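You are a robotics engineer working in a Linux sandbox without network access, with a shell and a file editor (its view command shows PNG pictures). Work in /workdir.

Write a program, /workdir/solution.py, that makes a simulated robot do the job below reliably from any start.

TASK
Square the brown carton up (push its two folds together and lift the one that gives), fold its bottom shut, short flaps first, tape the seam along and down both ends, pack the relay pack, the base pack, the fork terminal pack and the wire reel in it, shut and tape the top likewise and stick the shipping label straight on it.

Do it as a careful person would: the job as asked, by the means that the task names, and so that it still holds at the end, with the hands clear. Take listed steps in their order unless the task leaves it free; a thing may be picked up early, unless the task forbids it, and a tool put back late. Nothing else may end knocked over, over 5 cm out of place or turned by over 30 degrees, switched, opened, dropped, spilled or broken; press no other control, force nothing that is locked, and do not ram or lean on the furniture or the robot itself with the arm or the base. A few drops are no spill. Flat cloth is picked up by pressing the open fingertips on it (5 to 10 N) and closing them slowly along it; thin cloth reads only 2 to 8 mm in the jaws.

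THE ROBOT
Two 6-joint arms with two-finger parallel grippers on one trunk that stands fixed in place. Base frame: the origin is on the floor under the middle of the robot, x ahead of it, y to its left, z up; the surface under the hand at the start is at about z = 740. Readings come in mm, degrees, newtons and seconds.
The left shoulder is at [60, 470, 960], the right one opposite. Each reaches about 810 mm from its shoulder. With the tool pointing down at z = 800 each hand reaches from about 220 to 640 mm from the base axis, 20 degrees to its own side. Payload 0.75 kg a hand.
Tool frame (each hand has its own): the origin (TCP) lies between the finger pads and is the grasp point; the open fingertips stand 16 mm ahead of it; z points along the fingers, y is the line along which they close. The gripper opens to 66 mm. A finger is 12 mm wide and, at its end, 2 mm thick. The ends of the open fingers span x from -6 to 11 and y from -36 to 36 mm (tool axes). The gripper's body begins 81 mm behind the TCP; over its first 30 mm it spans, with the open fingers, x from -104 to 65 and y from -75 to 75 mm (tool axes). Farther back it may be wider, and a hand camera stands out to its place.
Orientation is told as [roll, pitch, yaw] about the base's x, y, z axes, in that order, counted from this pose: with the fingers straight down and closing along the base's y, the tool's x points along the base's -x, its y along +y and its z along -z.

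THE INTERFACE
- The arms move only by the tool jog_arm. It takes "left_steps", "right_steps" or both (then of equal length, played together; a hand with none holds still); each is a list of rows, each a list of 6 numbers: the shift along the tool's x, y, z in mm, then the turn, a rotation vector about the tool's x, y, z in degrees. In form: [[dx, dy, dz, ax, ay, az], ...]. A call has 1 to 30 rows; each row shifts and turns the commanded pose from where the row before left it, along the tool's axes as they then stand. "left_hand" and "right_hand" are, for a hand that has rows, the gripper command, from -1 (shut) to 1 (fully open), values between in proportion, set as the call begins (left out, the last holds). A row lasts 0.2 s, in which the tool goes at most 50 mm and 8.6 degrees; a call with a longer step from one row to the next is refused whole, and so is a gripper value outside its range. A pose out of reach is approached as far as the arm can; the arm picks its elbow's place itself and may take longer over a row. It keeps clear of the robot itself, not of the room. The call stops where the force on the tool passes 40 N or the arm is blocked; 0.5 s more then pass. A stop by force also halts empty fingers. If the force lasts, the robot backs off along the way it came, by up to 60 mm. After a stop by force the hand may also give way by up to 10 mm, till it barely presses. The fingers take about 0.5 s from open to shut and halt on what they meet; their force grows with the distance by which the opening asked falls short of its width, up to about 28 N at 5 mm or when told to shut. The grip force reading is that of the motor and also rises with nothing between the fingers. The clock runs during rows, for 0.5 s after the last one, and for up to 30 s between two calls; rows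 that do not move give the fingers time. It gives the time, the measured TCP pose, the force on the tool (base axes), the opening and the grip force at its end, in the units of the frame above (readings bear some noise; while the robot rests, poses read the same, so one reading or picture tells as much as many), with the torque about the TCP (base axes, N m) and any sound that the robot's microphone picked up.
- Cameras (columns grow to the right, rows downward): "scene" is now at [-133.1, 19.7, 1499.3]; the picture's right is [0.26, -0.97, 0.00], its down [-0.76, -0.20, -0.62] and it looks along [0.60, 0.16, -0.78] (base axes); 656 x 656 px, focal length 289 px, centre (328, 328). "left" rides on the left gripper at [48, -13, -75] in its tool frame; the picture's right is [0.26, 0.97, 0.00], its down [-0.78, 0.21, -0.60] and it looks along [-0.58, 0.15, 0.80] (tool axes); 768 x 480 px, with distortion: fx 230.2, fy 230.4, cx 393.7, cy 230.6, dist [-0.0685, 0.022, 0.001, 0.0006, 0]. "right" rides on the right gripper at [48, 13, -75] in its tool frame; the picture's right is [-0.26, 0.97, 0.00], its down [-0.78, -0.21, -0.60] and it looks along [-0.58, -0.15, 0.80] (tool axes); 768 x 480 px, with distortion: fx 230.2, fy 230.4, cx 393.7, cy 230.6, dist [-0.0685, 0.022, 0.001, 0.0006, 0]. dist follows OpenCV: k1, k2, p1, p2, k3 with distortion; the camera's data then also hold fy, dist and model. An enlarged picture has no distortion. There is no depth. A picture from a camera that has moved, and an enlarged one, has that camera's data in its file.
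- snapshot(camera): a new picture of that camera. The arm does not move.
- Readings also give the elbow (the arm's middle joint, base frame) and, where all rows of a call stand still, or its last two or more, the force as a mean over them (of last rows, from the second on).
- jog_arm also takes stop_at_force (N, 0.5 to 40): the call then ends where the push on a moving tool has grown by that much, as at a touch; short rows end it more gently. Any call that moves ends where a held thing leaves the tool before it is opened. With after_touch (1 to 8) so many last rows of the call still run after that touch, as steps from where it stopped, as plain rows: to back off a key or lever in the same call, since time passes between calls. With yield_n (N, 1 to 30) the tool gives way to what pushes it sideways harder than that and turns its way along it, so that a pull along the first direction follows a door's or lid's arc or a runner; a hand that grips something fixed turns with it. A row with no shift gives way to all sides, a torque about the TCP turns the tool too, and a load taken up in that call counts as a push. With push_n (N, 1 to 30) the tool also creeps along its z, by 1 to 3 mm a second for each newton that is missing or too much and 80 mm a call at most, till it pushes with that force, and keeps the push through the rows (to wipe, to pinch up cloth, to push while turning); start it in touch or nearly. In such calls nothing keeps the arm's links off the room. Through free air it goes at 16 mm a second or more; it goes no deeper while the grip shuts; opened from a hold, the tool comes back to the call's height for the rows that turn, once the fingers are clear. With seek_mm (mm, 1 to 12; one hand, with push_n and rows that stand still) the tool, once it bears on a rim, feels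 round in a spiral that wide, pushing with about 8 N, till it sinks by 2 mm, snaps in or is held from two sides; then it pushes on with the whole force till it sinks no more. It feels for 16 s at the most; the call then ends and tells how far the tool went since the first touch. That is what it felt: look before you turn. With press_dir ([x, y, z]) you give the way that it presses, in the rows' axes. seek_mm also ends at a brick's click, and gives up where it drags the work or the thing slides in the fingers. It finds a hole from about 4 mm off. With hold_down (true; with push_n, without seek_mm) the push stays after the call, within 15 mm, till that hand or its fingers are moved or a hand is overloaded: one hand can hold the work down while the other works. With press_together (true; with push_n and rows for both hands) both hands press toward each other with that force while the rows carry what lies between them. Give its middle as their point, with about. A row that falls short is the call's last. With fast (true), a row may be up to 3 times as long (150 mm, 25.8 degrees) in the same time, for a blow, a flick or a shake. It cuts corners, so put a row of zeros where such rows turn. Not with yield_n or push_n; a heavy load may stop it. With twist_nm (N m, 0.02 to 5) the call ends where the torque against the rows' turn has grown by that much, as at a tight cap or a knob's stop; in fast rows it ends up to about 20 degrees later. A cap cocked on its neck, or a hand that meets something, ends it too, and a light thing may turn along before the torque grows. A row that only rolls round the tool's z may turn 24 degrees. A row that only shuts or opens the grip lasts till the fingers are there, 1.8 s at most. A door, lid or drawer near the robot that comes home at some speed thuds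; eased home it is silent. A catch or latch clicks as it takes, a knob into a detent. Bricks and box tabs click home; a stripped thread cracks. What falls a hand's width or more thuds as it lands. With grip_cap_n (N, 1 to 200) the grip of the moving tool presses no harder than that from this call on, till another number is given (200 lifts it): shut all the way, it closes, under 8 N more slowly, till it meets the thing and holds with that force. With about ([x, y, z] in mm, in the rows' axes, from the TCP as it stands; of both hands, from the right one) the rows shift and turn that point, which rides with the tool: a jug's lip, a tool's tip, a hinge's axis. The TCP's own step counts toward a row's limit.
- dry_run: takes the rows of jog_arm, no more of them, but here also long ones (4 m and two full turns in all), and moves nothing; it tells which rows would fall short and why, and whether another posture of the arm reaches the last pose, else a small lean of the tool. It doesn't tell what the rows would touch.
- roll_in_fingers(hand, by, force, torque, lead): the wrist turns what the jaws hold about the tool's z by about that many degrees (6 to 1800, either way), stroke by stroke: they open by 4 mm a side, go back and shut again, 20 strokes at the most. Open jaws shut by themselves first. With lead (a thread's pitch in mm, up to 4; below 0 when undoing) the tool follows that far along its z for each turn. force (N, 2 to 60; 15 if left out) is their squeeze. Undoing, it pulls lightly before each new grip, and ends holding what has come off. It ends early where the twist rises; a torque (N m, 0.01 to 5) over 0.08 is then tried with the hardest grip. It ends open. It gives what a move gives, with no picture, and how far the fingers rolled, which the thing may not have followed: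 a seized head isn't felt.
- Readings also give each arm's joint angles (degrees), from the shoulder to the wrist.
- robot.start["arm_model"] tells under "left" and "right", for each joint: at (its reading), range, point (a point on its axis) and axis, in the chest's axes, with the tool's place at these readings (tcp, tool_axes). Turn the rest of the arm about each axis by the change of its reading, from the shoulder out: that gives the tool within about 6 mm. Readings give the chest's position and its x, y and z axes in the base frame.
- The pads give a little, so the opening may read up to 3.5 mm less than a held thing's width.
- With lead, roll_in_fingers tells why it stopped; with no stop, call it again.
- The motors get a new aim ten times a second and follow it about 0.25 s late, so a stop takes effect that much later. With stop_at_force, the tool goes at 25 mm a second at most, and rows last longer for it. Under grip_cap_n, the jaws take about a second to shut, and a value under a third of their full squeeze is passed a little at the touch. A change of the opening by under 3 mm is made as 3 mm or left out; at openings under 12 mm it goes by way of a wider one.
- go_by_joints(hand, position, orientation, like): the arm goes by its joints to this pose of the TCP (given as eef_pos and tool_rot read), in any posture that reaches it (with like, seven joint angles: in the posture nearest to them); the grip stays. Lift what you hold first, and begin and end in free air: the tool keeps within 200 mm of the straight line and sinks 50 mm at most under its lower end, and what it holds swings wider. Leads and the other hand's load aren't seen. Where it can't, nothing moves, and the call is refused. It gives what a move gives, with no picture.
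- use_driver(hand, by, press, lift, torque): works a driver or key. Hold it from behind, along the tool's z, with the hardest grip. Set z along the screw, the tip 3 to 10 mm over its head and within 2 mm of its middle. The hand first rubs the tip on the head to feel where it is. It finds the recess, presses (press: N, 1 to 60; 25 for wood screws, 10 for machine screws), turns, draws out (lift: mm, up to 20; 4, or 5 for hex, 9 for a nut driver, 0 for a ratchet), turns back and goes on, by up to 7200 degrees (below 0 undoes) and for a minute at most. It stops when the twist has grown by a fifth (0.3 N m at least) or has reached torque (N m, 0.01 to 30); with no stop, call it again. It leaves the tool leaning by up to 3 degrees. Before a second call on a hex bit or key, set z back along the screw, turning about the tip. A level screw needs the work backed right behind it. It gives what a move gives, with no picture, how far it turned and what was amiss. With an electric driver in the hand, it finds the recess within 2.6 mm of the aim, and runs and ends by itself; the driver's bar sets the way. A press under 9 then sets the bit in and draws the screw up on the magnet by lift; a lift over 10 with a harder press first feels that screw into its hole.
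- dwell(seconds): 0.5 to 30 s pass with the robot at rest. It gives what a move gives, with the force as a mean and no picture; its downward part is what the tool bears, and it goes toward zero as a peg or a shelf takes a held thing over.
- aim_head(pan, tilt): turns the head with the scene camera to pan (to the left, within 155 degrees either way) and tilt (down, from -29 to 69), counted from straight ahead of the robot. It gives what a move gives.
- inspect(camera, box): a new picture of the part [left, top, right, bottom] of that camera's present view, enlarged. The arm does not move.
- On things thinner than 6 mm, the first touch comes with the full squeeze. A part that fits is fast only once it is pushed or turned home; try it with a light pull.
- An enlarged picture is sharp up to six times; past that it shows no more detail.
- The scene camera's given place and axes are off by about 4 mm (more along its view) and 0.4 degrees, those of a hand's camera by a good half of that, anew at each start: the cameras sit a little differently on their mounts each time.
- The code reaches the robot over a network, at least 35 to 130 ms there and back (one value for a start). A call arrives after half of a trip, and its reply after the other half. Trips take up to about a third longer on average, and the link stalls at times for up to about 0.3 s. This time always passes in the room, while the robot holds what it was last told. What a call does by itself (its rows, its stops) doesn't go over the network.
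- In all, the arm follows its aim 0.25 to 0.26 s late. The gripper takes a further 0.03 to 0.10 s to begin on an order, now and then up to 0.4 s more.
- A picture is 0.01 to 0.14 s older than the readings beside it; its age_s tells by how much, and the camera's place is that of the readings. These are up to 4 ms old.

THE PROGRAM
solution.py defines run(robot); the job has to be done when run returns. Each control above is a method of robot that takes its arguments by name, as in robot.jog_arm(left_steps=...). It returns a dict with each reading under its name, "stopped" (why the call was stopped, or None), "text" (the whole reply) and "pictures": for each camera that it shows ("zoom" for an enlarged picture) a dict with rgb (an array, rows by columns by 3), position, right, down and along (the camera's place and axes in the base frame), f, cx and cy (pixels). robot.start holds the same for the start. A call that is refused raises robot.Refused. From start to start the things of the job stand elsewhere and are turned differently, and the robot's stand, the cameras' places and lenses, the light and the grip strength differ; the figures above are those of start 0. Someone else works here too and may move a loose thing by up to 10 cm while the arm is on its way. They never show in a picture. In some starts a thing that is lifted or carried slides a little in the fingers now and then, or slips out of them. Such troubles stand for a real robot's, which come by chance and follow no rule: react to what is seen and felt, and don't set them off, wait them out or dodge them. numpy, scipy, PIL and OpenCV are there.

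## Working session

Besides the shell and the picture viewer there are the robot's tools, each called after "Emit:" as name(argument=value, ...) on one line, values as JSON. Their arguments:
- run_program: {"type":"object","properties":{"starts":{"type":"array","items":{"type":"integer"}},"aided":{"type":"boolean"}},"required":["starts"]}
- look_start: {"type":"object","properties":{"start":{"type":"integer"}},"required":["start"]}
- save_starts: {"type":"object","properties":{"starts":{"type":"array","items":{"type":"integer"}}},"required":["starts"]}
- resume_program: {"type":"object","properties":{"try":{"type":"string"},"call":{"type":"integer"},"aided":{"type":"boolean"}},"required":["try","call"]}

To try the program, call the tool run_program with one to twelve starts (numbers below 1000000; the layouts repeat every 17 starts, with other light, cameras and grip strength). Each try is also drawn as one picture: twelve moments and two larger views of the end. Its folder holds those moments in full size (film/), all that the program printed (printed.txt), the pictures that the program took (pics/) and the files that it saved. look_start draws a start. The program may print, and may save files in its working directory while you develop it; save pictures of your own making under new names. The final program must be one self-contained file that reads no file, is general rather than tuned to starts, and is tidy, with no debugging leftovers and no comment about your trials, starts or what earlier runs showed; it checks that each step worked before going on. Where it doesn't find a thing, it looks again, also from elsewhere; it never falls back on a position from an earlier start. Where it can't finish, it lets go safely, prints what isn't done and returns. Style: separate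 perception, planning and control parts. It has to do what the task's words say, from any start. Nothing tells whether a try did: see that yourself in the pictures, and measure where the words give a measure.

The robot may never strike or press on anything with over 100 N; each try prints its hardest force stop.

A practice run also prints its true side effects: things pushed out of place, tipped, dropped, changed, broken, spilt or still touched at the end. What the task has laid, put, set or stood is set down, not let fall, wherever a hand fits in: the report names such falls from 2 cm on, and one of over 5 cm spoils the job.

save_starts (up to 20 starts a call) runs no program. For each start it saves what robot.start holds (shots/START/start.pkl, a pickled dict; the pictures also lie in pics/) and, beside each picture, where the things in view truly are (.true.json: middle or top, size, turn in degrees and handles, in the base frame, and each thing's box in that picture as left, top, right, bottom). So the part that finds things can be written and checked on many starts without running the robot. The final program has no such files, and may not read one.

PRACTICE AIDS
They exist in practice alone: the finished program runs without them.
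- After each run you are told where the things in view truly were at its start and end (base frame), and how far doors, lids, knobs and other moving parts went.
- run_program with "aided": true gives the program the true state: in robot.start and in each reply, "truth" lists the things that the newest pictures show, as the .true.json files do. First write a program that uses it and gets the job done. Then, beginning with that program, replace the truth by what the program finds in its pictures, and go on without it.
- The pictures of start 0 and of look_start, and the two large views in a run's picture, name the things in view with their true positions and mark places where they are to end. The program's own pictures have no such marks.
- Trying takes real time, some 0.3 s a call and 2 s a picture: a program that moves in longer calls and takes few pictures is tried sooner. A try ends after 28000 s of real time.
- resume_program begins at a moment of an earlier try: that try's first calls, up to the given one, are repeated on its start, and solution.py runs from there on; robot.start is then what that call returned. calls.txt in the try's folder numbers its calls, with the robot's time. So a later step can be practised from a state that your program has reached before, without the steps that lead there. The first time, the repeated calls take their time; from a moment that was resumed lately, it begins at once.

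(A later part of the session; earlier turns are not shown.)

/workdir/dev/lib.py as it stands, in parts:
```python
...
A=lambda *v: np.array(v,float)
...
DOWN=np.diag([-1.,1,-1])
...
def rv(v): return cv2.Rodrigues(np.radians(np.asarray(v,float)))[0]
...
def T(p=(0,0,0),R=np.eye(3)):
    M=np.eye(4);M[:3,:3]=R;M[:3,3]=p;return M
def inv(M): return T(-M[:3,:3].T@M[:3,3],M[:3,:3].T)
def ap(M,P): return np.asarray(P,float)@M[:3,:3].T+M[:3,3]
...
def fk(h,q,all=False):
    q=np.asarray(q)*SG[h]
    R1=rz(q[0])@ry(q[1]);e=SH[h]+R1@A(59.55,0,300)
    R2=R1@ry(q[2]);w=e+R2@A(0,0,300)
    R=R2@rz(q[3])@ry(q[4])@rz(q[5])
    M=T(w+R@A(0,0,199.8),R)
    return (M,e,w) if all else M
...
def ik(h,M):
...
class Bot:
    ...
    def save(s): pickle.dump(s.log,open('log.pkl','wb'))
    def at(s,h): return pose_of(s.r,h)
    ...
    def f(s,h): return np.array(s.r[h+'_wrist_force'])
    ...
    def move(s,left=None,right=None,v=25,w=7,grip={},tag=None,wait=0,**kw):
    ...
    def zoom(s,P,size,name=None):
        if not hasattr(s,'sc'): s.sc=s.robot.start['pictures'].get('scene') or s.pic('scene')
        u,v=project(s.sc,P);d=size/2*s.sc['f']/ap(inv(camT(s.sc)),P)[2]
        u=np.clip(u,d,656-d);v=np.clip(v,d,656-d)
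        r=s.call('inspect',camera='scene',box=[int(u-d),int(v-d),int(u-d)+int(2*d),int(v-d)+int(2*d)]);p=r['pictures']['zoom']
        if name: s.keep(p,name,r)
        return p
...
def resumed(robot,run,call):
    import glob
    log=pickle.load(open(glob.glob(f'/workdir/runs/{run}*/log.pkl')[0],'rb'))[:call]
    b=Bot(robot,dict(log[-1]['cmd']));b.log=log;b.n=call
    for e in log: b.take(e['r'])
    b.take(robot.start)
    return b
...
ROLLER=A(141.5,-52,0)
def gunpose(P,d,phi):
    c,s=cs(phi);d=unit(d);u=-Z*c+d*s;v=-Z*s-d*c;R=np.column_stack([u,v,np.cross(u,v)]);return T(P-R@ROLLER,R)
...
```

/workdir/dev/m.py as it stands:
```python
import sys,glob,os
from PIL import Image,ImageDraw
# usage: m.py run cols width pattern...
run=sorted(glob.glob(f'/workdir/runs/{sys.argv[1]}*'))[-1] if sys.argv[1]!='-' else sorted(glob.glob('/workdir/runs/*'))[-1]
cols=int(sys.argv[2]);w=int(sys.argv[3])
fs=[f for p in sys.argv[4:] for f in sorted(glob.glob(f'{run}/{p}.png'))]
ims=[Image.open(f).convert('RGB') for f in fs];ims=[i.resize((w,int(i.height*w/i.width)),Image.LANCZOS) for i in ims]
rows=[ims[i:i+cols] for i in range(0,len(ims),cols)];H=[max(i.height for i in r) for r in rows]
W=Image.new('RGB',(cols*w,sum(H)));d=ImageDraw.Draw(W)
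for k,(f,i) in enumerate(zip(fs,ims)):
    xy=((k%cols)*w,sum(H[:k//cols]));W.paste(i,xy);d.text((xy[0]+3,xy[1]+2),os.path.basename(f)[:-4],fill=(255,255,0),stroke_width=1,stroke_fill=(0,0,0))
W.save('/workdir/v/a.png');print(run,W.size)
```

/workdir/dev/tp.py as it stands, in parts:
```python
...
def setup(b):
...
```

Emit:
resume_program(try="040_start10", call=124, aided=true)

```text
start 10: the program ran to its end; ended at 299 s after 8 calls; force stops 0; side effects: spares carton back bottom is still touched; spares gun is still touched; picture: runs/042_start10/film.png
truly, at the start (base frame, mm): brown carton middle [475.0, -16.0, 742.0], turned -96.0 degrees; relay pack middle [403.0, 147.0, 759.0], turned -83.0 degrees; brown carton inside top [430.0, -11.0, 818.0], turned -96.0 degrees; base pack middle [348.0, 294.0, 757.0], turned -166.0 degrees; fork terminal pack middle [436.0, 254.0, 755.0], turned -13.0 degrees; wire reel middle [490.0, 353.0, 758.0], turned 61.0 degrees; shipping label middle [575.0, 216.0, 815.0], turned -96.0 degrees; brown carton front bottom flap middle [386.0, -6.0, 742.0], turned to 0.0 degrees (shut 90.0, open 0.0); brown carton left bottom flap middle [394.0, 28.0, 748.0], turned to 0.0 degrees (shut 90.0, open 0.0); brown carton back bottom flap middle [371.0, -156.0, 751.0], turned to 0.0 degrees (shut 90.0, open 0.0); brown carton left wall middle [479.0, 19.0, 748.0], turned to 2.0 degrees (shut 90.0, open 0.0); brown carton back wall middle [459.0, -165.0, 751.0], turned to 178.0 degrees (shut 90.0, open 0.0); label feeder middle [601.0, 214.0, 777.0], turned -96.0 degrees; brown carton left top flap middle [563.0, 10.0, 748.0], turned to 0.0 degrees (shut 90.0, open 0.0); brown carton front top flap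 middle [563.0, -25.0, 742.0], turned to 0.0 degrees (shut 90.0, open 0.0); brown carton back top flap middle [547.0, -174.0, 751.0], turned to 0.0 degrees (shut 90.0, open 0.0)
truly, at the end (base frame, mm): brown carton middle [358.0, -102.0, 866.0], turned -25.0 degrees; relay pack middle [410.0, 329.0, 759.0], turned -91.0 degrees; base pack middle [322.0, 367.0, 757.0], turned -130.0 degrees; fork terminal pack middle [440.0, 387.0, 755.0], turned -1.0 degrees; wire reel middle [490.0, 353.0, 758.0], turned 61.0 degrees; shipping label middle [576.0, 217.0, 815.0], turned -96.0 degrees; brown carton back bottom flap middle [408.0, 3.0, 914.0], turned to 90.4 degrees (shut 90.0, open 0.0); brown carton back wall middle [424.0, 37.0, 863.0], turned to 90.9 degrees (shut 90.0, open 0.0); brown carton left bottom flap middle [324.0, -2.0, 911.0], turned to 90.8 degrees (shut 90.0, open 0.0); red tape gun middle [310.0, 12.0, 1133.0], turned -27.0 degrees; brown carton front bottom flap middle [374.0, -66.0, 916.0], turned to 90.3 degrees (shut 90.0, open 0.0); brown carton right bottom flap middle [458.0, -62.0, 911.0], turned to 91.1 degrees (shut 90.0, open 0.0); brown carton left wall middle [289.0, 14.0, 865.0], turned to 89.1 degrees (shut 90.0, open 0.0); brown carton right wall middle [493.0, -79.0, 865.0], turned to 89.1 degrees (shut 90.0, open 0.0); brown carton left top flap middle [289.0, 12.0, 780.0], turned to 1.3 degrees (shut 90.0, open 0.0); brown carton front top flap middle [356.0, -106.0, 778.0], turned to -4.5 degrees (shut 90.0, open 0.0)
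truly, parts that move: brown carton front bottom flap turns from 90 (shut) to 0 (open) degrees: 0 at the start, 0 to 90.4 on the way, 90.3 at the end; brown carton left bottom flap turns from 90 (shut) to 0 (open) degrees: 0 at the start, 0 to 90.8 on the way, 90.8 at the end; brown carton back bottom flap turns from 90 (shut) to 0 (open) degrees: 0 at the start, 0 to 90.4 on the way, 90.4 at the end; brown carton left wall turns from 90 (shut) to 0 (open) degrees: 2 at the start, 2 to 89.1 on the way, 89.1 at the end; brown carton back wall turns from 90 (shut) to 0 (open) degrees: 178 at the start, 90.9 to 178 on the way, 90.9 at the end; brown carton left top flap turns from 90 (shut) to 0 (open) degrees: 0 at the start, 0 to 1.3 on the way, 1.3 at the end; brown carton front top flap turns from 90 (shut) to 0 (open) degrees: 0 at the start, -4.7 to 0 on the way, -4.5 at the end; brown carton back top flap turns from 90 (shut) to 0 (open) degrees: 0 at the start, 0 to 17.2 on the way, 17.2 at the end
125 up rol [  3.   -7.  199.5] true x 7 phi -53 -53 w [ 0.5 -1. ] F [-3. 10. -5.] M -0.23 o 19.3 S [-0.1 -3.4] 90.4
126 up rol [  3.1  -7.1 207.2] true x 9 phi -54 -53 w [0.5 1.3] F [  0.  -1. -10.] M -0.26 o 19.1 S [-0.1 -3.4] 90.3
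127 up rol [  2.8  -7.1 231. ] true x 8 phi -54 -54 w [0.5 1.7] F [  0.  -1. -11.] M -0.23 o 19.1 S [-0.1 -3.4] 90.3
  ! 129 ['heard: snap']
129 up rol [  3.2  -8.  270.2] true x 10 phi -54 -53 w [0.2 1.8] F [ -0.  -2. -10.] M -0.31 o 19.1 S [-0.1 -3.4] 90.3
```

Emit:
resume_program(try="040_start10", call=116, aided=true)

```text
start 10: the program ran to its end; ended at 287 s after 8 calls; force stops 0; side effects: spares carton back bottom is still touched; spares carton front bottom is still touched; spares gun is still touched; picture: runs/043_start10/film.png
truly, at the start (base frame, mm): brown carton middle [475.0, -16.0, 742.0], turned -96.0 degrees; relay pack middle [403.0, 147.0, 759.0], turned -83.0 degrees; brown carton inside top [430.0, -11.0, 818.0], turned -96.0 degrees; base pack middle [348.0, 294.0, 757.0], turned -166.0 degrees; fork terminal pack middle [436.0, 254.0, 755.0], turned -13.0 degrees; wire reel middle [490.0, 353.0, 758.0], turned 61.0 degrees; shipping label middle [575.0, 216.0, 815.0], turned -96.0 degrees; brown carton front bottom flap middle [386.0, -6.0, 742.0], turned to 0.0 degrees (shut 90.0, open 0.0); brown carton left bottom flap middle [394.0, 28.0, 748.0], turned to 0.0 degrees (shut 90.0, open 0.0); brown carton back bottom flap middle [371.0, -156.0, 751.0], turned to 0.0 degrees (shut 90.0, open 0.0); brown carton left wall middle [479.0, 19.0, 748.0], turned to 2.0 degrees (shut 90.0, open 0.0); brown carton back wall middle [459.0, -165.0, 751.0], turned to 178.0 degrees (shut 90.0, open 0.0); label feeder middle [601.0, 214.0, 777.0], turned -96.0 degrees; brown carton left top flap middle [563.0, 10.0, 748.0], turned to 0.0 degrees (shut 90.0, open 0.0); brown carton front top flap middle [563.0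, -25.0, 742.0], turned to 0.0 degrees (shut 90.0, open 0.0); brown carton back top flap middle [547.0, -174.0, 751.0], turned to 0.0 degrees (shut 90.0, open 0.0)
truly, at the end (base frame, mm): brown carton middle [352.0, -117.0, 866.0], turned -25.0 degrees; relay pack middle [410.0, 329.0, 759.0], turned -91.0 degrees; brown carton inside top [384.0, -47.0, 911.0], turned -25.0 degrees; base pack middle [322.0, 367.0, 757.0], turned -130.0 degrees; fork terminal pack middle [440.0, 387.0, 755.0], turned -1.0 degrees; wire reel middle [490.0, 353.0, 758.0], turned 61.0 degrees; shipping label middle [576.0, 217.0, 815.0], turned -96.0 degrees; brown carton back bottom flap middle [402.0, -12.0, 916.0], turned to 90.4 degrees (shut 90.0, open 0.0); brown carton front bottom flap middle [368.0, -82.0, 917.0], turned to 90.2 degrees (shut 90.0, open 0.0); brown carton left bottom flap middle [318.0, -17.0, 912.0], turned to 90.8 degrees (shut 90.0, open 0.0); red tape gun middle [375.0, -27.0, 1135.0], turned -27.0 degrees; brown carton right bottom flap middle [452.0, -77.0, 912.0], turned to 91.3 degrees (shut 90.0, open 0.0); brown carton back wall middle [418.0, 22.0, 866.0], turned to 90.9 degrees (shut 90.0, open 0.0); brown carton left wall middle [284.0, 0.0, 866.0], turned to 89.1 degrees (shut 90.0, open 0.0); brown carton left top flap middle [284.0, -1.0, 781.0], turned to 1.3 degrees (shut 90.0, open 0.0); brown carton front top flap middle [352.0, -118.0, 778.0], turned to -1.5 degrees (shut 90.0, open 0.0)
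truly, parts that move: brown carton front bottom flap turns from 90 (shut) to 0 (open) degrees: 0 at the start, 0 to 90.2 on the way, 90.2 at the end; brown carton left bottom flap turns from 90 (shut) to 0 (open) degrees: 0 at the start, 0 to 90.8 on the way, 90.8 at the end; brown carton back bottom flap turns from 90 (shut) to 0 (open) degrees: 0 at the start, 0 to 90.4 on the way, 90.4 at the end; brown carton left wall turns from 90 (shut) to 0 (open) degrees: 2 at the start, 2 to 89.1 on the way, 89.1 at the end; brown carton back wall turns from 90 (shut) to 0 (open) degrees: 178 at the start, 90.9 to 178 on the way, 90.9 at the end; brown carton left top flap turns from 90 (shut) to 0 (open) degrees: 0 at the start, 0 to 1.3 on the way, 1.3 at the end; brown carton front top flap turns from 90 (shut) to 0 (open) degrees: 0 at the start, -1.6 to 0 on the way, -1.5 at the end; brown carton back top flap turns from 90 (shut) to 0 (open) degrees: 0 at the start, 0 to 0 on the way, 0 at the end
117 up rol [-71.7  -4.8 191.4] true x -70 phi -54 -55 w [1.2 1.2] F [ -1.   2. -10.] M -0.1 o 19.3 S [0. 0.] 90.2
118 up rol [-70.7  -6.2 206.6] true x -66 phi -54 -53 w [0.9 1.8] F [ -1.  -1. -12.] M -0.23 o 19.3 S [0. 0.] 90.2
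119 up rol [-70.4  -5.2 230.9] true x -65 phi -54 -53 w [1.  1.8] F [ -0.  -1. -10.] M -0.26 o 19.3 S [0. 0.] 90.2
  ! 121 ['heard: snap']
121 up rol [-69.5  -6.7 270.2] true x -65 phi -54 -53 w [1.  1.7] F [ -2.  -1. -11.] M -0.29 o 19.3 S [0. 0.] 90.2
```

```bash
cd /workdir; python3 dev/m.py - 3 560 '../042*/t?' 't?'
```

```text
/workdir/runs/043_start10 (1680, 1120)
```

View /workdir/v/a.png

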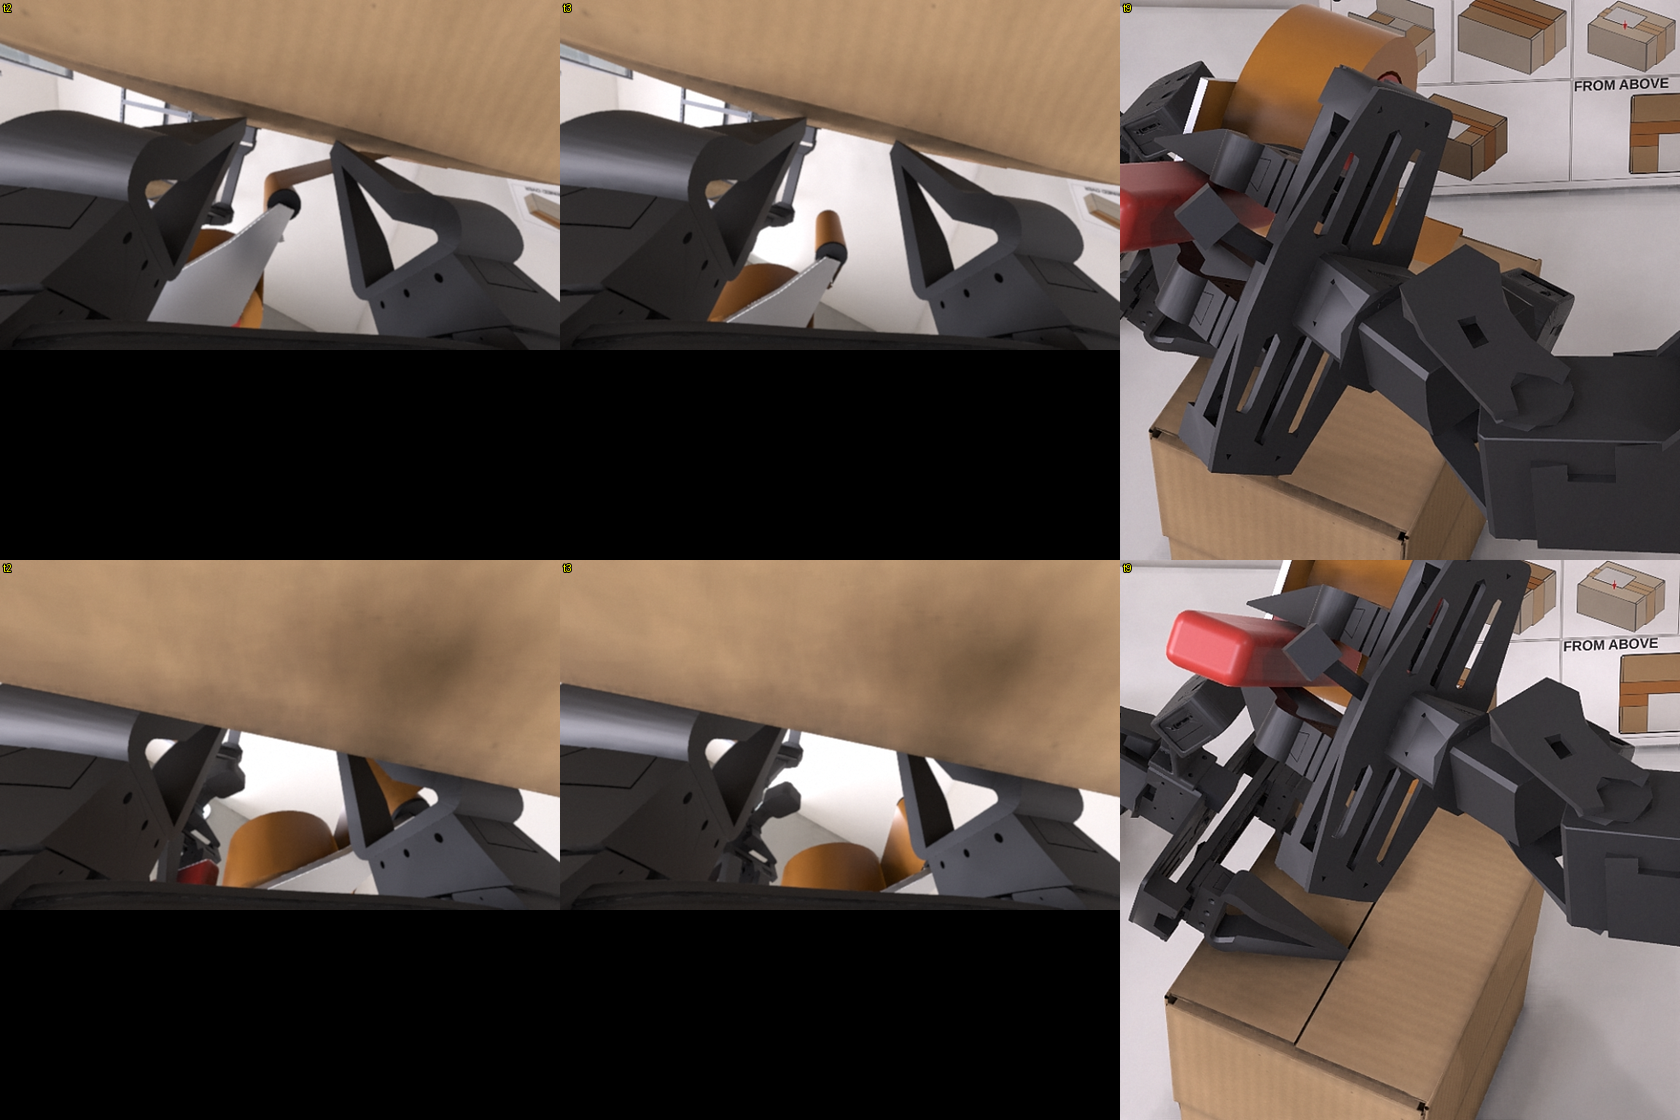

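```bash
cd /workdir; cat > solution.py <<'E'
import sys; sys.path.insert(0,'/workdir/dev')
from tp import *
def run(robot):
    b=resumed(robot,'040',118)
    try:
        S,g,st,L,flip=setup(b)
        b.move(left=[L(-42,170,28)],v=8)
        for x in (-72,-55,-40,-25,-10,5,20,40,60,80,100): b.move(right=g(x,176,-55,0),v=8,w=3);st(f'{x}')
        b.zoom(ap(S,(0,0,200)),400,'t1')
    finally: b.save()
E
```

```text
(no output)
```

Emit:
resume_program(try="040_start10", call=118, aided=true)

```text
start 10: the program ran to its end; ended at 300 s after 14 calls; force stops 0; side effects: spares carton back bottom is still touched; spares gun is still touched; picture: runs/044_start10/film.png
truly, at the start (base frame, mm): brown carton middle [475.0, -16.0, 742.0], turned -96.0 degrees; relay pack middle [403.0, 147.0, 759.0], turned -83.0 degrees; brown carton inside top [430.0, -11.0, 818.0], turned -96.0 degrees; base pack middle [348.0, 294.0, 757.0], turned -166.0 degrees; fork terminal pack middle [436.0, 254.0, 755.0], turned -13.0 degrees; wire reel middle [490.0, 353.0, 758.0], turned 61.0 degrees; shipping label middle [575.0, 216.0, 815.0], turned -96.0 degrees; brown carton front bottom flap middle [386.0, -6.0, 742.0], turned to 0.0 degrees (shut 90.0, open 0.0); brown carton left bottom flap middle [394.0, 28.0, 748.0], turned to 0.0 degrees (shut 90.0, open 0.0); brown carton back bottom flap middle [371.0, -156.0, 751.0], turned to 0.0 degrees (shut 90.0, open 0.0); brown carton left wall middle [479.0, 19.0, 748.0], turned to 2.0 degrees (shut 90.0, open 0.0); brown carton back wall middle [459.0, -165.0, 751.0], turned to 178.0 degrees (shut 90.0, open 0.0); label feeder middle [601.0, 214.0, 777.0], turned -96.0 degrees; brown carton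 left top flap middle [563.0, 10.0, 748.0], turned to 0.0 degrees (shut 90.0, open 0.0); brown carton front top flap middle [563.0, -25.0, 742.0], turned to 0.0 degrees (shut 90.0, open 0.0); brown carton back top flap middle [547.0, -174.0, 751.0], turned to 0.0 degrees (shut 90.0, open 0.0)
truly, at the end (base frame, mm): brown carton middle [355.0, -109.0, 866.0], turned -25.0 degrees; relay pack middle [410.0, 329.0, 759.0], turned -91.0 degrees; brown carton inside top [387.0, -38.0, 910.0], turned -25.0 degrees; base pack middle [322.0, 367.0, 757.0], turned -130.0 degrees; fork terminal pack middle [440.0, 387.0, 755.0], turned -1.0 degrees; wire reel middle [490.0, 353.0, 758.0], turned 61.0 degrees; shipping label middle [576.0, 217.0, 815.0], turned -96.0 degrees; brown carton back bottom flap middle [405.0, -4.0, 916.0], turned to 90.4 degrees (shut 90.0, open 0.0); brown carton back wall middle [421.0, 30.0, 865.0], turned to 90.9 degrees (shut 90.0, open 0.0); brown carton left bottom flap middle [321.0, -9.0, 912.0], turned to 90.8 degrees (shut 90.0, open 0.0); red tape gun middle [221.0, 39.0, 1049.0], turned -27.0 degrees; brown carton front bottom flap middle [371.0, -73.0, 916.0], turned to 90.4 degrees (shut 90.0, open 0.0); brown carton right bottom flap middle [455.0, -69.0, 912.0], turned to 91.1 degrees (shut 90.0, open 0.0); brown carton left wall middle [286.0, 8.0, 866.0], turned to 89.1 degrees (shut 90.0, open 0.0); brown carton right wall middle [490.0, -86.0, 866.0], turned to 89.1 degrees (shut 90.0, open 0.0); brown carton left top flap middle [287.0, 6.0, 781.0], turned to 1.3 degrees (shut 90.0, open 0.0)
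truly, parts that move: brown carton front bottom flap turns from 90 (shut) to 0 (open) degrees: 0 at the start, 0 to 90.4 on the way, 90.4 at the end; brown carton left bottom flap turns from 90 (shut) to 0 (open) degrees: 0 at the start, 0 to 90.8 on the way, 90.8 at the end; brown carton back bottom flap turns from 90 (shut) to 0 (open) degrees: 0 at the start, 0 to 90.4 on the way, 90.4 at the end; brown carton left wall turns from 90 (shut) to 0 (open) degrees: 2 at the start, 2 to 89.1 on the way, 89.1 at the end; brown carton back wall turns from 90 (shut) to 0 (open) degrees: 178 at the start, 90.9 to 178 on the way, 90.9 at the end; brown carton left top flap turns from 90 (shut) to 0 (open) degrees: 0 at the start, 0 to 1.3 on the way, 1.3 at the end; brown carton front top flap turns from 90 (shut) to 0 (open) degrees: 0 at the start, -4.6 to 0 on the way, -4.6 at the end; brown carton back top flap turns from 90 (shut) to 0 (open) degrees: 0 at the start, 0 to 0 on the way, 0 at the end
120 -72 rol [-74.3  -7.3 190.5] true x -75 phi -56 -57 w [-0.3 -2.4] F [1. 3. 4.] M 0.41 o 19.6 S [ 0.2 -1.6] 90.4
  ! 121 ['heard: rip']
121 -55 rol [-60.5  -5.9 190.4] true x -60 phi -56 -57 w [-0.2 -2.3] F [-3.  8.  1.] M 0.56 o 19.6 S [ 0.2 -1.6] 90.4
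  ! 122 ['heard: rip']
122 -40 rol [-46.4  -5.9 190.5] true x -45 phi -56 -57 w [-0.1 -2.5] F [-2.  8.  0.] M 0.66 o 19.6 S [ 0.2 -1.6] 90.4
  ! 123 ['heard: rip']
123 -25 rol [-30.9  -5.7 190.3] true x -32 phi -56 -58 w [-0.2 -2.5] F [-3.  7.  2.] M 0.65 o 19.6 S [ 0.2 -1.6] 90.4
  ! 124 ['heard: rip']
124 -10 rol [-15.5  -5.2 190.4] true x -14 phi -56 -57 w [-0.1 -2.4] F [-5.  8.  2.] M 0.72 o 19.6 S [ 0.2 -1.6] 90.4
125 5 rol [ -0.7  -5.9 190.1] true x 1 phi -56 -57 w [-0.2 -2.5] F [-4.  6.  2.] M 0.7 o 19.6 S [ 0.2 -1.6] 90.4
  ! 126 ['heard: rip']
126 20 rol [ 14.1  -5.7 190.1] true x 15 phi -56 -57 w [-0.1 -2.4] F [-4.  8.  2.] M 0.64 o 19.6 S [ 0.2 -1.6] 90.4
  ! 127 ['heard: rip']
127 40 rol [ 33.9  -5.9 190.5] true x 35 phi -56 -57 w [-0.1 -2.5] F [-5.  7.  2.] M 0.72 o 19.6 S [ 0.2 -1.6] 90.4
  ! 128 ['heard: rip']
128 60 rol [ 53.9  -5.  190. ] true x 54 phi -56 -57 w [ 0.3 -1.9] F [-6.  8.  2.] M 0.71 o 19.6 S [ 0.4 -2. ] 90.4
  ! 129 ['heard: rip']
129 80 rol [ 74.6  -5.  189.8] true x 75 phi -56 -57 w [ 0.1 -1.9] F [-6.  7.  2.] M 0.68 o 19.6 S [ 0.4 -2. ] 90.4
  ! 130 ['heard: rip']
130 100 rol [ 93.6  -6.2 189.9] true x 94 phi -56 -57 w [ 0.1 -2. ] F [-7.  7.  2.] M 0.76 o 19.6 S [ 0.4 -2. ] 90.4
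```

```bash
cd /workdir; python3 dev/m.py - 1 600 't?'
```

```text
/workdir/runs/044_start10 (600, 600)
```

View /workdir/v/a.png

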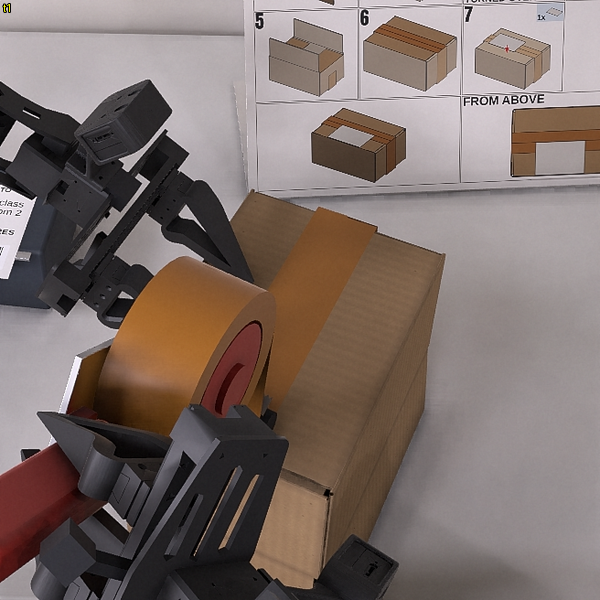

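```bash
cd /workdir; cat > solution.py <<'E'
import sys; sys.path.insert(0,'/workdir/dev')
from tp import *
def run(robot):
    b=resumed(robot,'044',130)
    try:
        S,g,st,L,flip=setup(b)
        for x,z in ((115,176),(122,170),(112,165),(104,158),(100,150),(100,135),(100,120),(100,105)): b.move(right=g(x,z,-55,2),v=6,w=3);st(f'{x} {z}')
        b.zoom(ap(S,(60,0,170)),400,'t0')
        for x,z,y in ((150,130,0),(160,190,30),(160,250,150)): b.move(right=g(x,z,-55,y),v=8,w=3);st(f'{x} {z}')
        b.zoom(ap(S,(60,0,170)),400,'t1')
    finally: b.save()
E
```

```text
(no output)
```

Emit:
resume_program(try="044_start10", call=130, aided=true)

```text
start 10: the program ran to its end; ended at 318 s after 14 calls; force stops 0; side effects: spares carton back bottom is still touched; spares gun is still touched; picture: runs/045_start10/film.png
truly, at the start (base frame, mm): brown carton middle [475.0, -16.0, 742.0], turned -96.0 degrees; relay pack middle [403.0, 147.0, 759.0], turned -83.0 degrees; brown carton inside top [430.0, -11.0, 818.0], turned -96.0 degrees; base pack middle [348.0, 294.0, 757.0], turned -166.0 degrees; fork terminal pack middle [436.0, 254.0, 755.0], turned -13.0 degrees; wire reel middle [490.0, 353.0, 758.0], turned 61.0 degrees; shipping label middle [575.0, 216.0, 815.0], turned -96.0 degrees; brown carton front bottom flap middle [386.0, -6.0, 742.0], turned to 0.0 degrees (shut 90.0, open 0.0); brown carton left bottom flap middle [394.0, 28.0, 748.0], turned to 0.0 degrees (shut 90.0, open 0.0); brown carton back bottom flap middle [371.0, -156.0, 751.0], turned to 0.0 degrees (shut 90.0, open 0.0); brown carton left wall middle [479.0, 19.0, 748.0], turned to 2.0 degrees (shut 90.0, open 0.0); brown carton back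 wall middle [459.0, -165.0, 751.0], turned to 178.0 degrees (shut 90.0, open 0.0); label feeder middle [601.0, 214.0, 777.0], turned -96.0 degrees; brown carton left top flap middle [563.0, 10.0, 748.0], turned to 0.0 degrees (shut 90.0, open 0.0); brown carton front top flap middle [563.0, -25.0, 742.0], turned to 0.0 degrees (shut 90.0, open 0.0); brown carton back top flap middle [547.0, -174.0, 751.0], turned to 0.0 degrees (shut 90.0, open 0.0)
truly, at the end (base frame, mm): brown carton middle [355.0, -108.0, 866.0], turned -25.0 degrees; relay pack middle [410.0, 329.0, 759.0], turned -91.0 degrees; brown carton inside top [387.0, -38.0, 910.0], turned -25.0 degrees; base pack middle [322.0, 367.0, 757.0], turned -130.0 degrees; fork terminal pack middle [440.0, 387.0, 755.0], turned -1.0 degrees; wire reel middle [490.0, 353.0, 758.0], turned 61.0 degrees; shipping label middle [576.0, 217.0, 815.0], turned -96.0 degrees; brown carton back bottom flap middle [405.0, -4.0, 916.0], turned to 90.4 degrees (shut 90.0, open 0.0); brown carton back wall middle [421.0, 31.0, 865.0], turned to 90.9 degrees (shut 90.0, open 0.0); brown carton left bottom flap middle [321.0, -8.0, 912.0], turned to 90.8 degrees (shut 90.0, open 0.0); red tape gun middle [96.0, -59.0, 1101.0], turned -28.0 degrees; brown carton front bottom flap middle [371.0, -73.0, 916.0], turned to 90.3 degrees (shut 90.0, open 0.0); brown carton right bottom flap middle [455.0, -69.0, 912.0], turned to 91.1 degrees (shut 90.0, open 0.0); brown carton left wall middle [286.0, 8.0, 866.0], turned to 89.1 degrees (shut 90.0, open 0.0); brown carton right wall middle [490.0, -85.0, 866.0], turned to 89.1 degrees (shut 90.0, open 0.0); brown carton left top flap middle [287.0, 7.0, 781.0], turned to 1.3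 degrees (shut 90.0, open 0.0)
truly, parts that move: brown carton front bottom flap turns from 90 (shut) to 0 (open) degrees: 0 at the start, 0 to 90.4 on the way, 90.3 at the end; brown carton left bottom flap turns from 90 (shut) to 0 (open) degrees: 0 at the start, 0 to 90.8 on the way, 90.8 at the end; brown carton back bottom flap turns from 90 (shut) to 0 (open) degrees: 0 at the start, 0 to 90.4 on the way, 90.4 at the end; brown carton left wall turns from 90 (shut) to 0 (open) degrees: 2 at the start, 2 to 89.1 on the way, 89.1 at the end; brown carton back wall turns from 90 (shut) to 0 (open) degrees: 178 at the start, 90.9 to 178 on the way, 90.9 at the end; brown carton left top flap turns from 90 (shut) to 0 (open) degrees: 0 at the start, 0 to 1.3 on the way, 1.3 at the end; brown carton front top flap turns from 90 (shut) to 0 (open) degrees: 0 at the start, -4.7 to 0 on the way, -4.7 at the end; brown carton back top flap turns from 90 (shut) to 0 (open) degrees: 0 at the start, 0 to 0 on the way, 0 at the end
131 115 176 rol [120.7  -3.3 182.3] true x 121 phi -54 -55 w [-1.2 -1.8] F [-3.  7. -0.] M 0.03 o 19.6 S [0. 0.] 90.4
132 122 170 rol [122.9   0.9 165.8] true x 130 phi -53 -52 w [ 0.4 -0. ] F [-8.  9. -4.] M -0.16 o 19.1 S [0. 0.] 90.4
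133 112 165 rol [122.9  -1.7 161.9] true x 130 phi -53 -51 w [ 0.3 -0.8] F [ 3. -1.  0.] M -0.31 o 19.1 S [0. 0.] 90.4
134 104 158 rol [118.8  -2.2 153. ] true x 129 phi -53 -50 w [-0.3 -0.8] F [ 3. -2. -1.] M -0.39 o 19.3 S [0. 0.] 90.4
135 100 150 rol [118.5  -2.9 147.9] true x 130 phi -52 -49 w [-1.1 -1.2] F [ 4. -2. -1.] M -0.51 o 19.1 S [0. 0.] 90.4
136 100 135 rol [118.7  -4.1 134.7] true x 130 phi -52 -49 w [-1.2 -1.4] F [4. 0. 1.] M -0.55 o 19.1 S [0. 0.] 90.4
137 100 120 rol [118.7  -4.2 117.8] true x 130 phi -52 -49 w [-1.4 -1.3] F [3. 0. 0.] M -0.6 o 19.1 S [0. 0.] 90.3
138 100 105 rol [119.1  -4.3 103.6] true x 129 phi -52 -49 w [-1.4 -1.4] F [3. 1. 1.] M -0.64 o 19.1 S [0. 0.] 90.3
141 150 130 rol [152.9  -2.6 125. ] true x 163 phi -53 -50 w [ 0.6 -0.4] F [-8. 10. -4.] M -0.35 o 19.1 S [-0.  -2.2] 90.3
142 160 190 rol [164.   25.  175.9] true x 175 phi -54 -51 w [0.8 0.5] F [  7. -10.  -7.] M -0.35 o 19.1 S [-0.  -2.2] 90.3
  ! 143 ['heard: snap']
143 160 250 rol [166.3 145.1 242.6] true x 178 phi -53 -51 w [0.8 0.1] F [ 8. -8. -5.] M -0.38 o 19.1 S [-0.  -2.2] 90.3
```

```bash
cd /workdir; python3 dev/m.py - 2 600 't?'
```

```text
/workdir/runs/045_start10 (1200, 600)
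```

View /workdir/v/a.png

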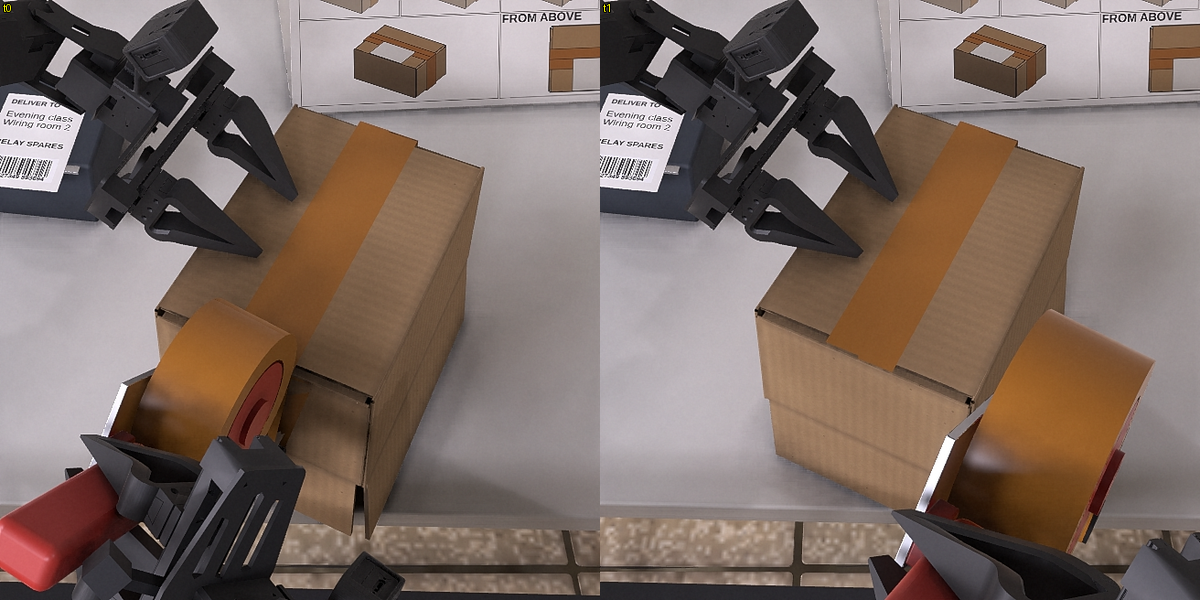

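```bash
cd /workdir; cat > solution.py <<'E'
import sys; sys.path.insert(0,'/workdir/dev')
from tp import *
def run(robot):
    b=resumed(robot,'044',130)
    try:
        S,g,st,L,flip=setup(b)
        for x,z,p in ((115,178,-80),(115,168,-80),(100,162,-80),(85,162,-80),(85,145,-80),(85,130,-74),(85,115,-68),(85,100,-62),(85,85,-56)): b.move(right=g(x,z,p,2),v=6,w=3);st(f'{x} {z}')
        b.zoom(ap(S,(60,0,170)),400,'t0')
        for p in (-48,-40,-32,-24): b.move(right=g(100,90,p,2),v=6,w=3);st(f'{p}')
        for x,z,y in ((170,130,0),(160,250,150)): b.move(right=g(x,z,-40,y),v=8,w=3);st(f'{x} {z}')
        b.zoom(ap(S,(60,0,170)),400,'t1')
    finally: b.save()
E
```

```text
(no output)
```

Emit:
resume_program(try="044_start10", call=130, aided=true)

```text
start 10: the program ran to its end; ended at 329 s after 18 calls; force stops 0; side effects: spares carton back bottom is still touched; spares gun is still touched; picture: runs/046_start10/film.png
truly, at the start (base frame, mm): brown carton middle [475.0, -16.0, 742.0], turned -96.0 degrees; relay pack middle [403.0, 147.0, 759.0], turned -83.0 degrees; brown carton inside top [430.0, -11.0, 818.0], turned -96.0 degrees; base pack middle [348.0, 294.0, 757.0], turned -166.0 degrees; fork terminal pack middle [436.0, 254.0, 755.0], turned -13.0 degrees; wire reel middle [490.0, 353.0, 758.0], turned 61.0 degrees; shipping label middle [575.0, 216.0, 815.0], turned -96.0 degrees; brown carton front bottom flap middle [386.0, -6.0, 742.0], turned to 0.0 degrees (shut 90.0, open 0.0); brown carton left bottom flap middle [394.0, 28.0, 748.0], turned to 0.0 degrees (shut 90.0, open 0.0); brown carton back bottom flap middle [371.0, -156.0, 751.0], turned to 0.0 degrees (shut 90.0, open 0.0); brown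 carton left wall middle [479.0, 19.0, 748.0], turned to 2.0 degrees (shut 90.0, open 0.0); brown carton back wall middle [459.0, -165.0, 751.0], turned to 178.0 degrees (shut 90.0, open 0.0); label feeder middle [601.0, 214.0, 777.0], turned -96.0 degrees; brown carton left top flap middle [563.0, 10.0, 748.0], turned to 0.0 degrees (shut 90.0, open 0.0); brown carton front top flap middle [563.0, -25.0, 742.0], turned to 0.0 degrees (shut 90.0, open 0.0); brown carton back top flap middle [547.0, -174.0, 751.0], turned to 0.0 degrees (shut 90.0, open 0.0)
truly, at the end (base frame, mm): brown carton middle [389.0, -118.0, 866.0], turned -23.0 degrees; relay pack middle [410.0, 329.0, 759.0], turned -91.0 degrees; brown carton inside top [419.0, -46.0, 909.0], turned -23.0 degrees; base pack middle [322.0, 367.0, 757.0], turned -130.0 degrees; fork terminal pack middle [440.0, 387.0, 755.0], turned -1.0 degrees; wire reel middle [490.0, 353.0, 758.0], turned 61.0 degrees; shipping label middle [576.0, 217.0, 815.0], turned -96.0 degrees; brown carton back bottom flap middle [436.0, -11.0, 914.0], turned to 90.4 degrees (shut 90.0, open 0.0); brown carton left bottom flap middle [352.0, -19.0, 911.0], turned to 90.8 degrees (shut 90.0, open 0.0); red tape gun middle [126.0, -74.0, 1122.0], turned -31.0 degrees; brown carton back wall middle [450.0, 23.0, 863.0], turned to 90.9 degrees (shut 90.0, open 0.0); brown carton front bottom flap middle [404.0, -82.0, 916.0], turned to 90.3 degrees (shut 90.0, open 0.0); brown carton left wall middle [317.0, -4.0, 865.0], turned to 89.1 degrees (shut 90.0, open 0.0); brown carton right bottom flap middle [488.0, -74.0, 911.0], turned to 91.1 degrees (shut 90.0, open 0.0); brown carton back top flap middle [445.0, 11.0, 776.0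], turned to 17.6 degrees (shut 90.0, open 0.0); brown carton left top flap middle [317.0, -6.0, 780.0], turned to 1.4 degrees (shut 90.0, open 0.0)
truly, parts that move: brown carton front bottom flap turns from 90 (shut) to 0 (open) degrees: 0 at the start, 0 to 90.4 on the way, 90.3 at the end; brown carton left bottom flap turns from 90 (shut) to 0 (open) degrees: 0 at the start, 0 to 90.8 on the way, 90.8 at the end; brown carton back bottom flap turns from 90 (shut) to 0 (open) degrees: 0 at the start, 0 to 90.4 on the way, 90.4 at the end; brown carton left wall turns from 90 (shut) to 0 (open) degrees: 2 at the start, 2 to 89.1 on the way, 89.1 at the end; brown carton back wall turns from 90 (shut) to 0 (open) degrees: 178 at the start, 90.9 to 178 on the way, 90.9 at the end; brown carton left top flap turns from 90 (shut) to 0 (open) degrees: 0 at the start, 0 to 2.5 on the way, 1.4 at the end; brown carton front top flap turns from 90 (shut) to 0 (open) degrees: 0 at the start, -4.9 to 0 on the way, -3.8 at the end; brown carton back top flap turns from 90 (shut) to 0 (open) degrees: 0 at the start, 0 to 18.4 on the way, 17.6 at the end
131 115 178 rol [123.5  -3.1 180.5] true x 124 phi -79 -81 w [-1.6 -0.6] F [-4.  7.  1.] M 0.07 o 19.6 S [0. 0.] 90.4
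132 115 168 rol [122.9  -1.9 162.7] true x 126 phi -78 -76 w [-1.1  0.1] F [-3.  4. -1.] M -0.35 o 19.1 S [0. 0.] 90.4
  ! 133 ['heard: rip']
133 100 162 rol [120.9  -4.3 155. ] true x 126 phi -78 -75 w [-2.9 -0.5] F [ 8. -3. -3.] M -0.51 o 19.1 S [0. 0.] 90.4
134 85 162 rol [120.8  -6.1 145.8] true x 126 phi -78 -75 w [-6.1  0.7] F [ 14.  -8. -10.] M -0.66 o 19.3 S [0. 0.] 90.4
135 85 145 rol [120.7  -8.7 141.5] true x 125 phi -77 -74 w [-6.2 -1.7] F [ 8. -0.  0.] M -0.85 o 19.3 S [0. 0.] 90.4
136 85 130 rol [119.5  -7.7 117.7] true x 126 phi -73 -69 w [-5.8 -0.1] F [14. -9. -9.] M -0.52 o 19.3 S [0. 0.] 90.4
137 85 115 rol [119.   -7.1 105.5] true x 126 phi -66 -63 w [-5.5 -0.5] F [13. -8. -8.] M -0.41 o 19.3 S [-0.5 -0.2] 90.3
138 85 100 rol [118.4  -7.   91.2] true x 129 phi -60 -57 w [-5.4 -0.4] F [12. -9. -7.] M -0.44 o 19.3 S [-0.5 -0.2] 90.3
139 85 85 rol [115.6  -4.9  72.4] true x 126 phi -54 -50 w [-3.8 -0.4] F [ 13. -10.  -8.] M -0.58 o 19.3 S [-1.1  0. ] 90.3
142 -48 rol [126.6  -2.9  75.1] true x 139 phi -46 -43 w [-3.1  0.6] F [  9.  -8. -11.] M -0.52 o 19.3 S [-1.8 -2. ] 90.3
143 -40 rol [139.2  -4.4  77.3] true x 155 phi -38 -34 w [-5.3  0.2] F [ 14. -10.  -8.] M -0.44 o 19.3 S [-2.7 -3.5] 90.3
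144 -32 rol [136.3  -5.4  81.4] true x 150 phi -30 -27 w [-5.  -0.1] F [12. -9. -7.] M -0.35 o 19.3 S [-18.9  -6.9] 90.3
145 -24 rol [134.5  -6.9  86.5] true x 149 phi -23 -19 w [-4.8 -0.9] F [11. -9. -4.] M -0.3 o 19.3 S [-25.8  -7.4] 90.3
  ! 146 ['heard: snap']
146 170 130 rol [174.5  -4.2 125.7] true x 188 phi -38 -35 w [ 0.3 -0.7] F [-7. 10. -5.] M -0.3 o 19.3 S [-26.1  -7. ] 90.3
147 160 250 rol [167.1 144.8 243.1] true x 183 phi -38 -35 w [ 1.4 -0. ] F [ 6. -6. -3.] M -0.25 o 19.3 S [-26.1  -7. ] 90.3
```

```bash
cd /workdir; python3 dev/m.py - 2 600 't?'
```

```text
/workdir/runs/046_start10 (1200, 600)
```

View /workdir/v/a.png

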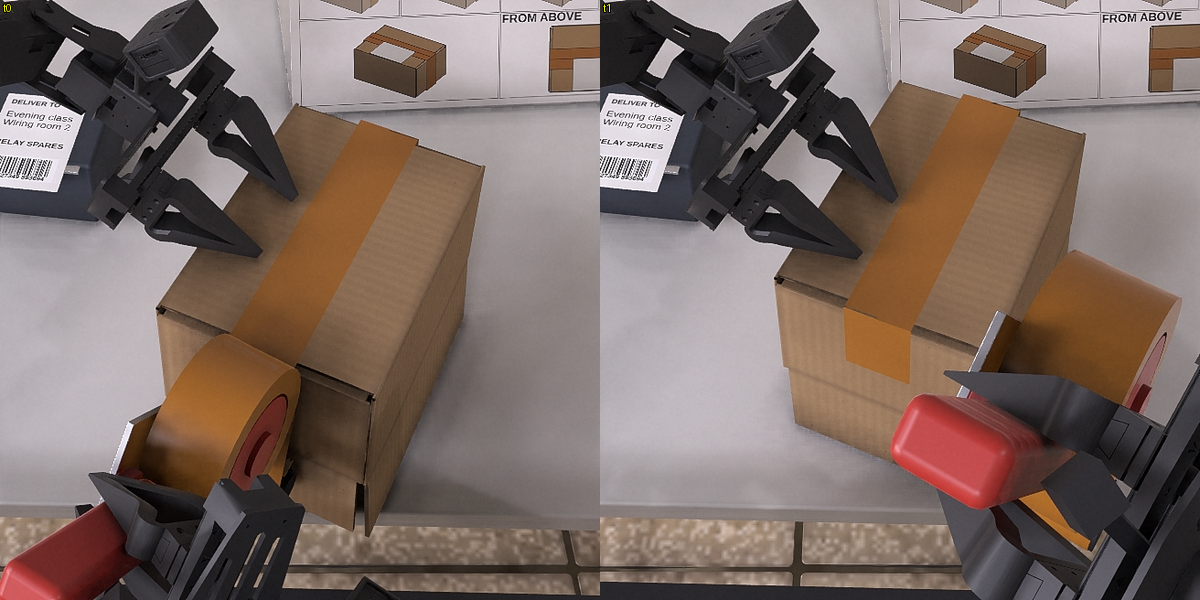

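```bash
cd /workdir; cat > solution.py <<'E'
import sys; sys.path.insert(0,'/workdir/dev')
from tp import *
import io,contextlib
def run(robot):
    b=resumed(robot,'044',120)
    try:
        S,_,st,L,flip=setup(b);d=S[:3,0];H=T((-54.9,-16.5,-15.7),rv((10,-29.2,-4.9))@DOWN)
        def g(x,z,phi,lean=0,y=8):
            P=ap(S,(x,y,z));q=ik('right',T(P,rv(d*lean))@T(-P)@gunpose(P,d,phi)@H)[0]
            return fk('right',q-A(0,1.3,1.2,0,0,0))
        s=[1]
        def trial(z,phi,lean,x0=-40):
            s[0]*=-1
            with contextlib.redirect_stdout(io.StringIO()):
                b.move(right=g(x0+22*s[0],z,phi,lean),v=8,w=3);r=b.move(right=g(x0-22*s[0],z,phi,lean),v=8)
            t=b.truth['red tape gun'];G=inv(S)@b.at('right')@inv(H);c=ap(inv(S),t['centre']);v=c-ap(inv(S),t['handles'][0]);ph=math.degrees(math.atan2(v[0],-v[2]))+10.5
            print(z,phi,lean,'dir',-s[0],[l[7:] for l in r['text'].split('\n') if l.startswith('heard')],'lag',round(x0-22*s[0]-ap(G,ROLLER)[0]),'z',round(ap(G,ROLLER)[2],1),'lean',round(math.degrees(G[2,2]),1),t['tilt'],'ph',round(ph),'Fz',round(b.f('right')[2]),'M',round(float(np.array(b.r['right_moment'])@S[:3,1]),2))
        for z in (178,181,184,187,178): trial(z,-55,0)
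        for lean in (2,4,6,8,11,0,-2,-4,-6,0): trial(178,-55,lean)
        for phi in (-70,-80,-45,-35): trial(178,phi,1)
        flip(g(-40+22*-s[0],182,-10,1),12)
        for phi in (-10,-10,0,0,10,10,20,20,30,30): trial(178,phi,1)
        b.zoom(ap(S,(0,0,170)),400,'t1')
    finally: b.save()
E
```

```text
(no output)
```

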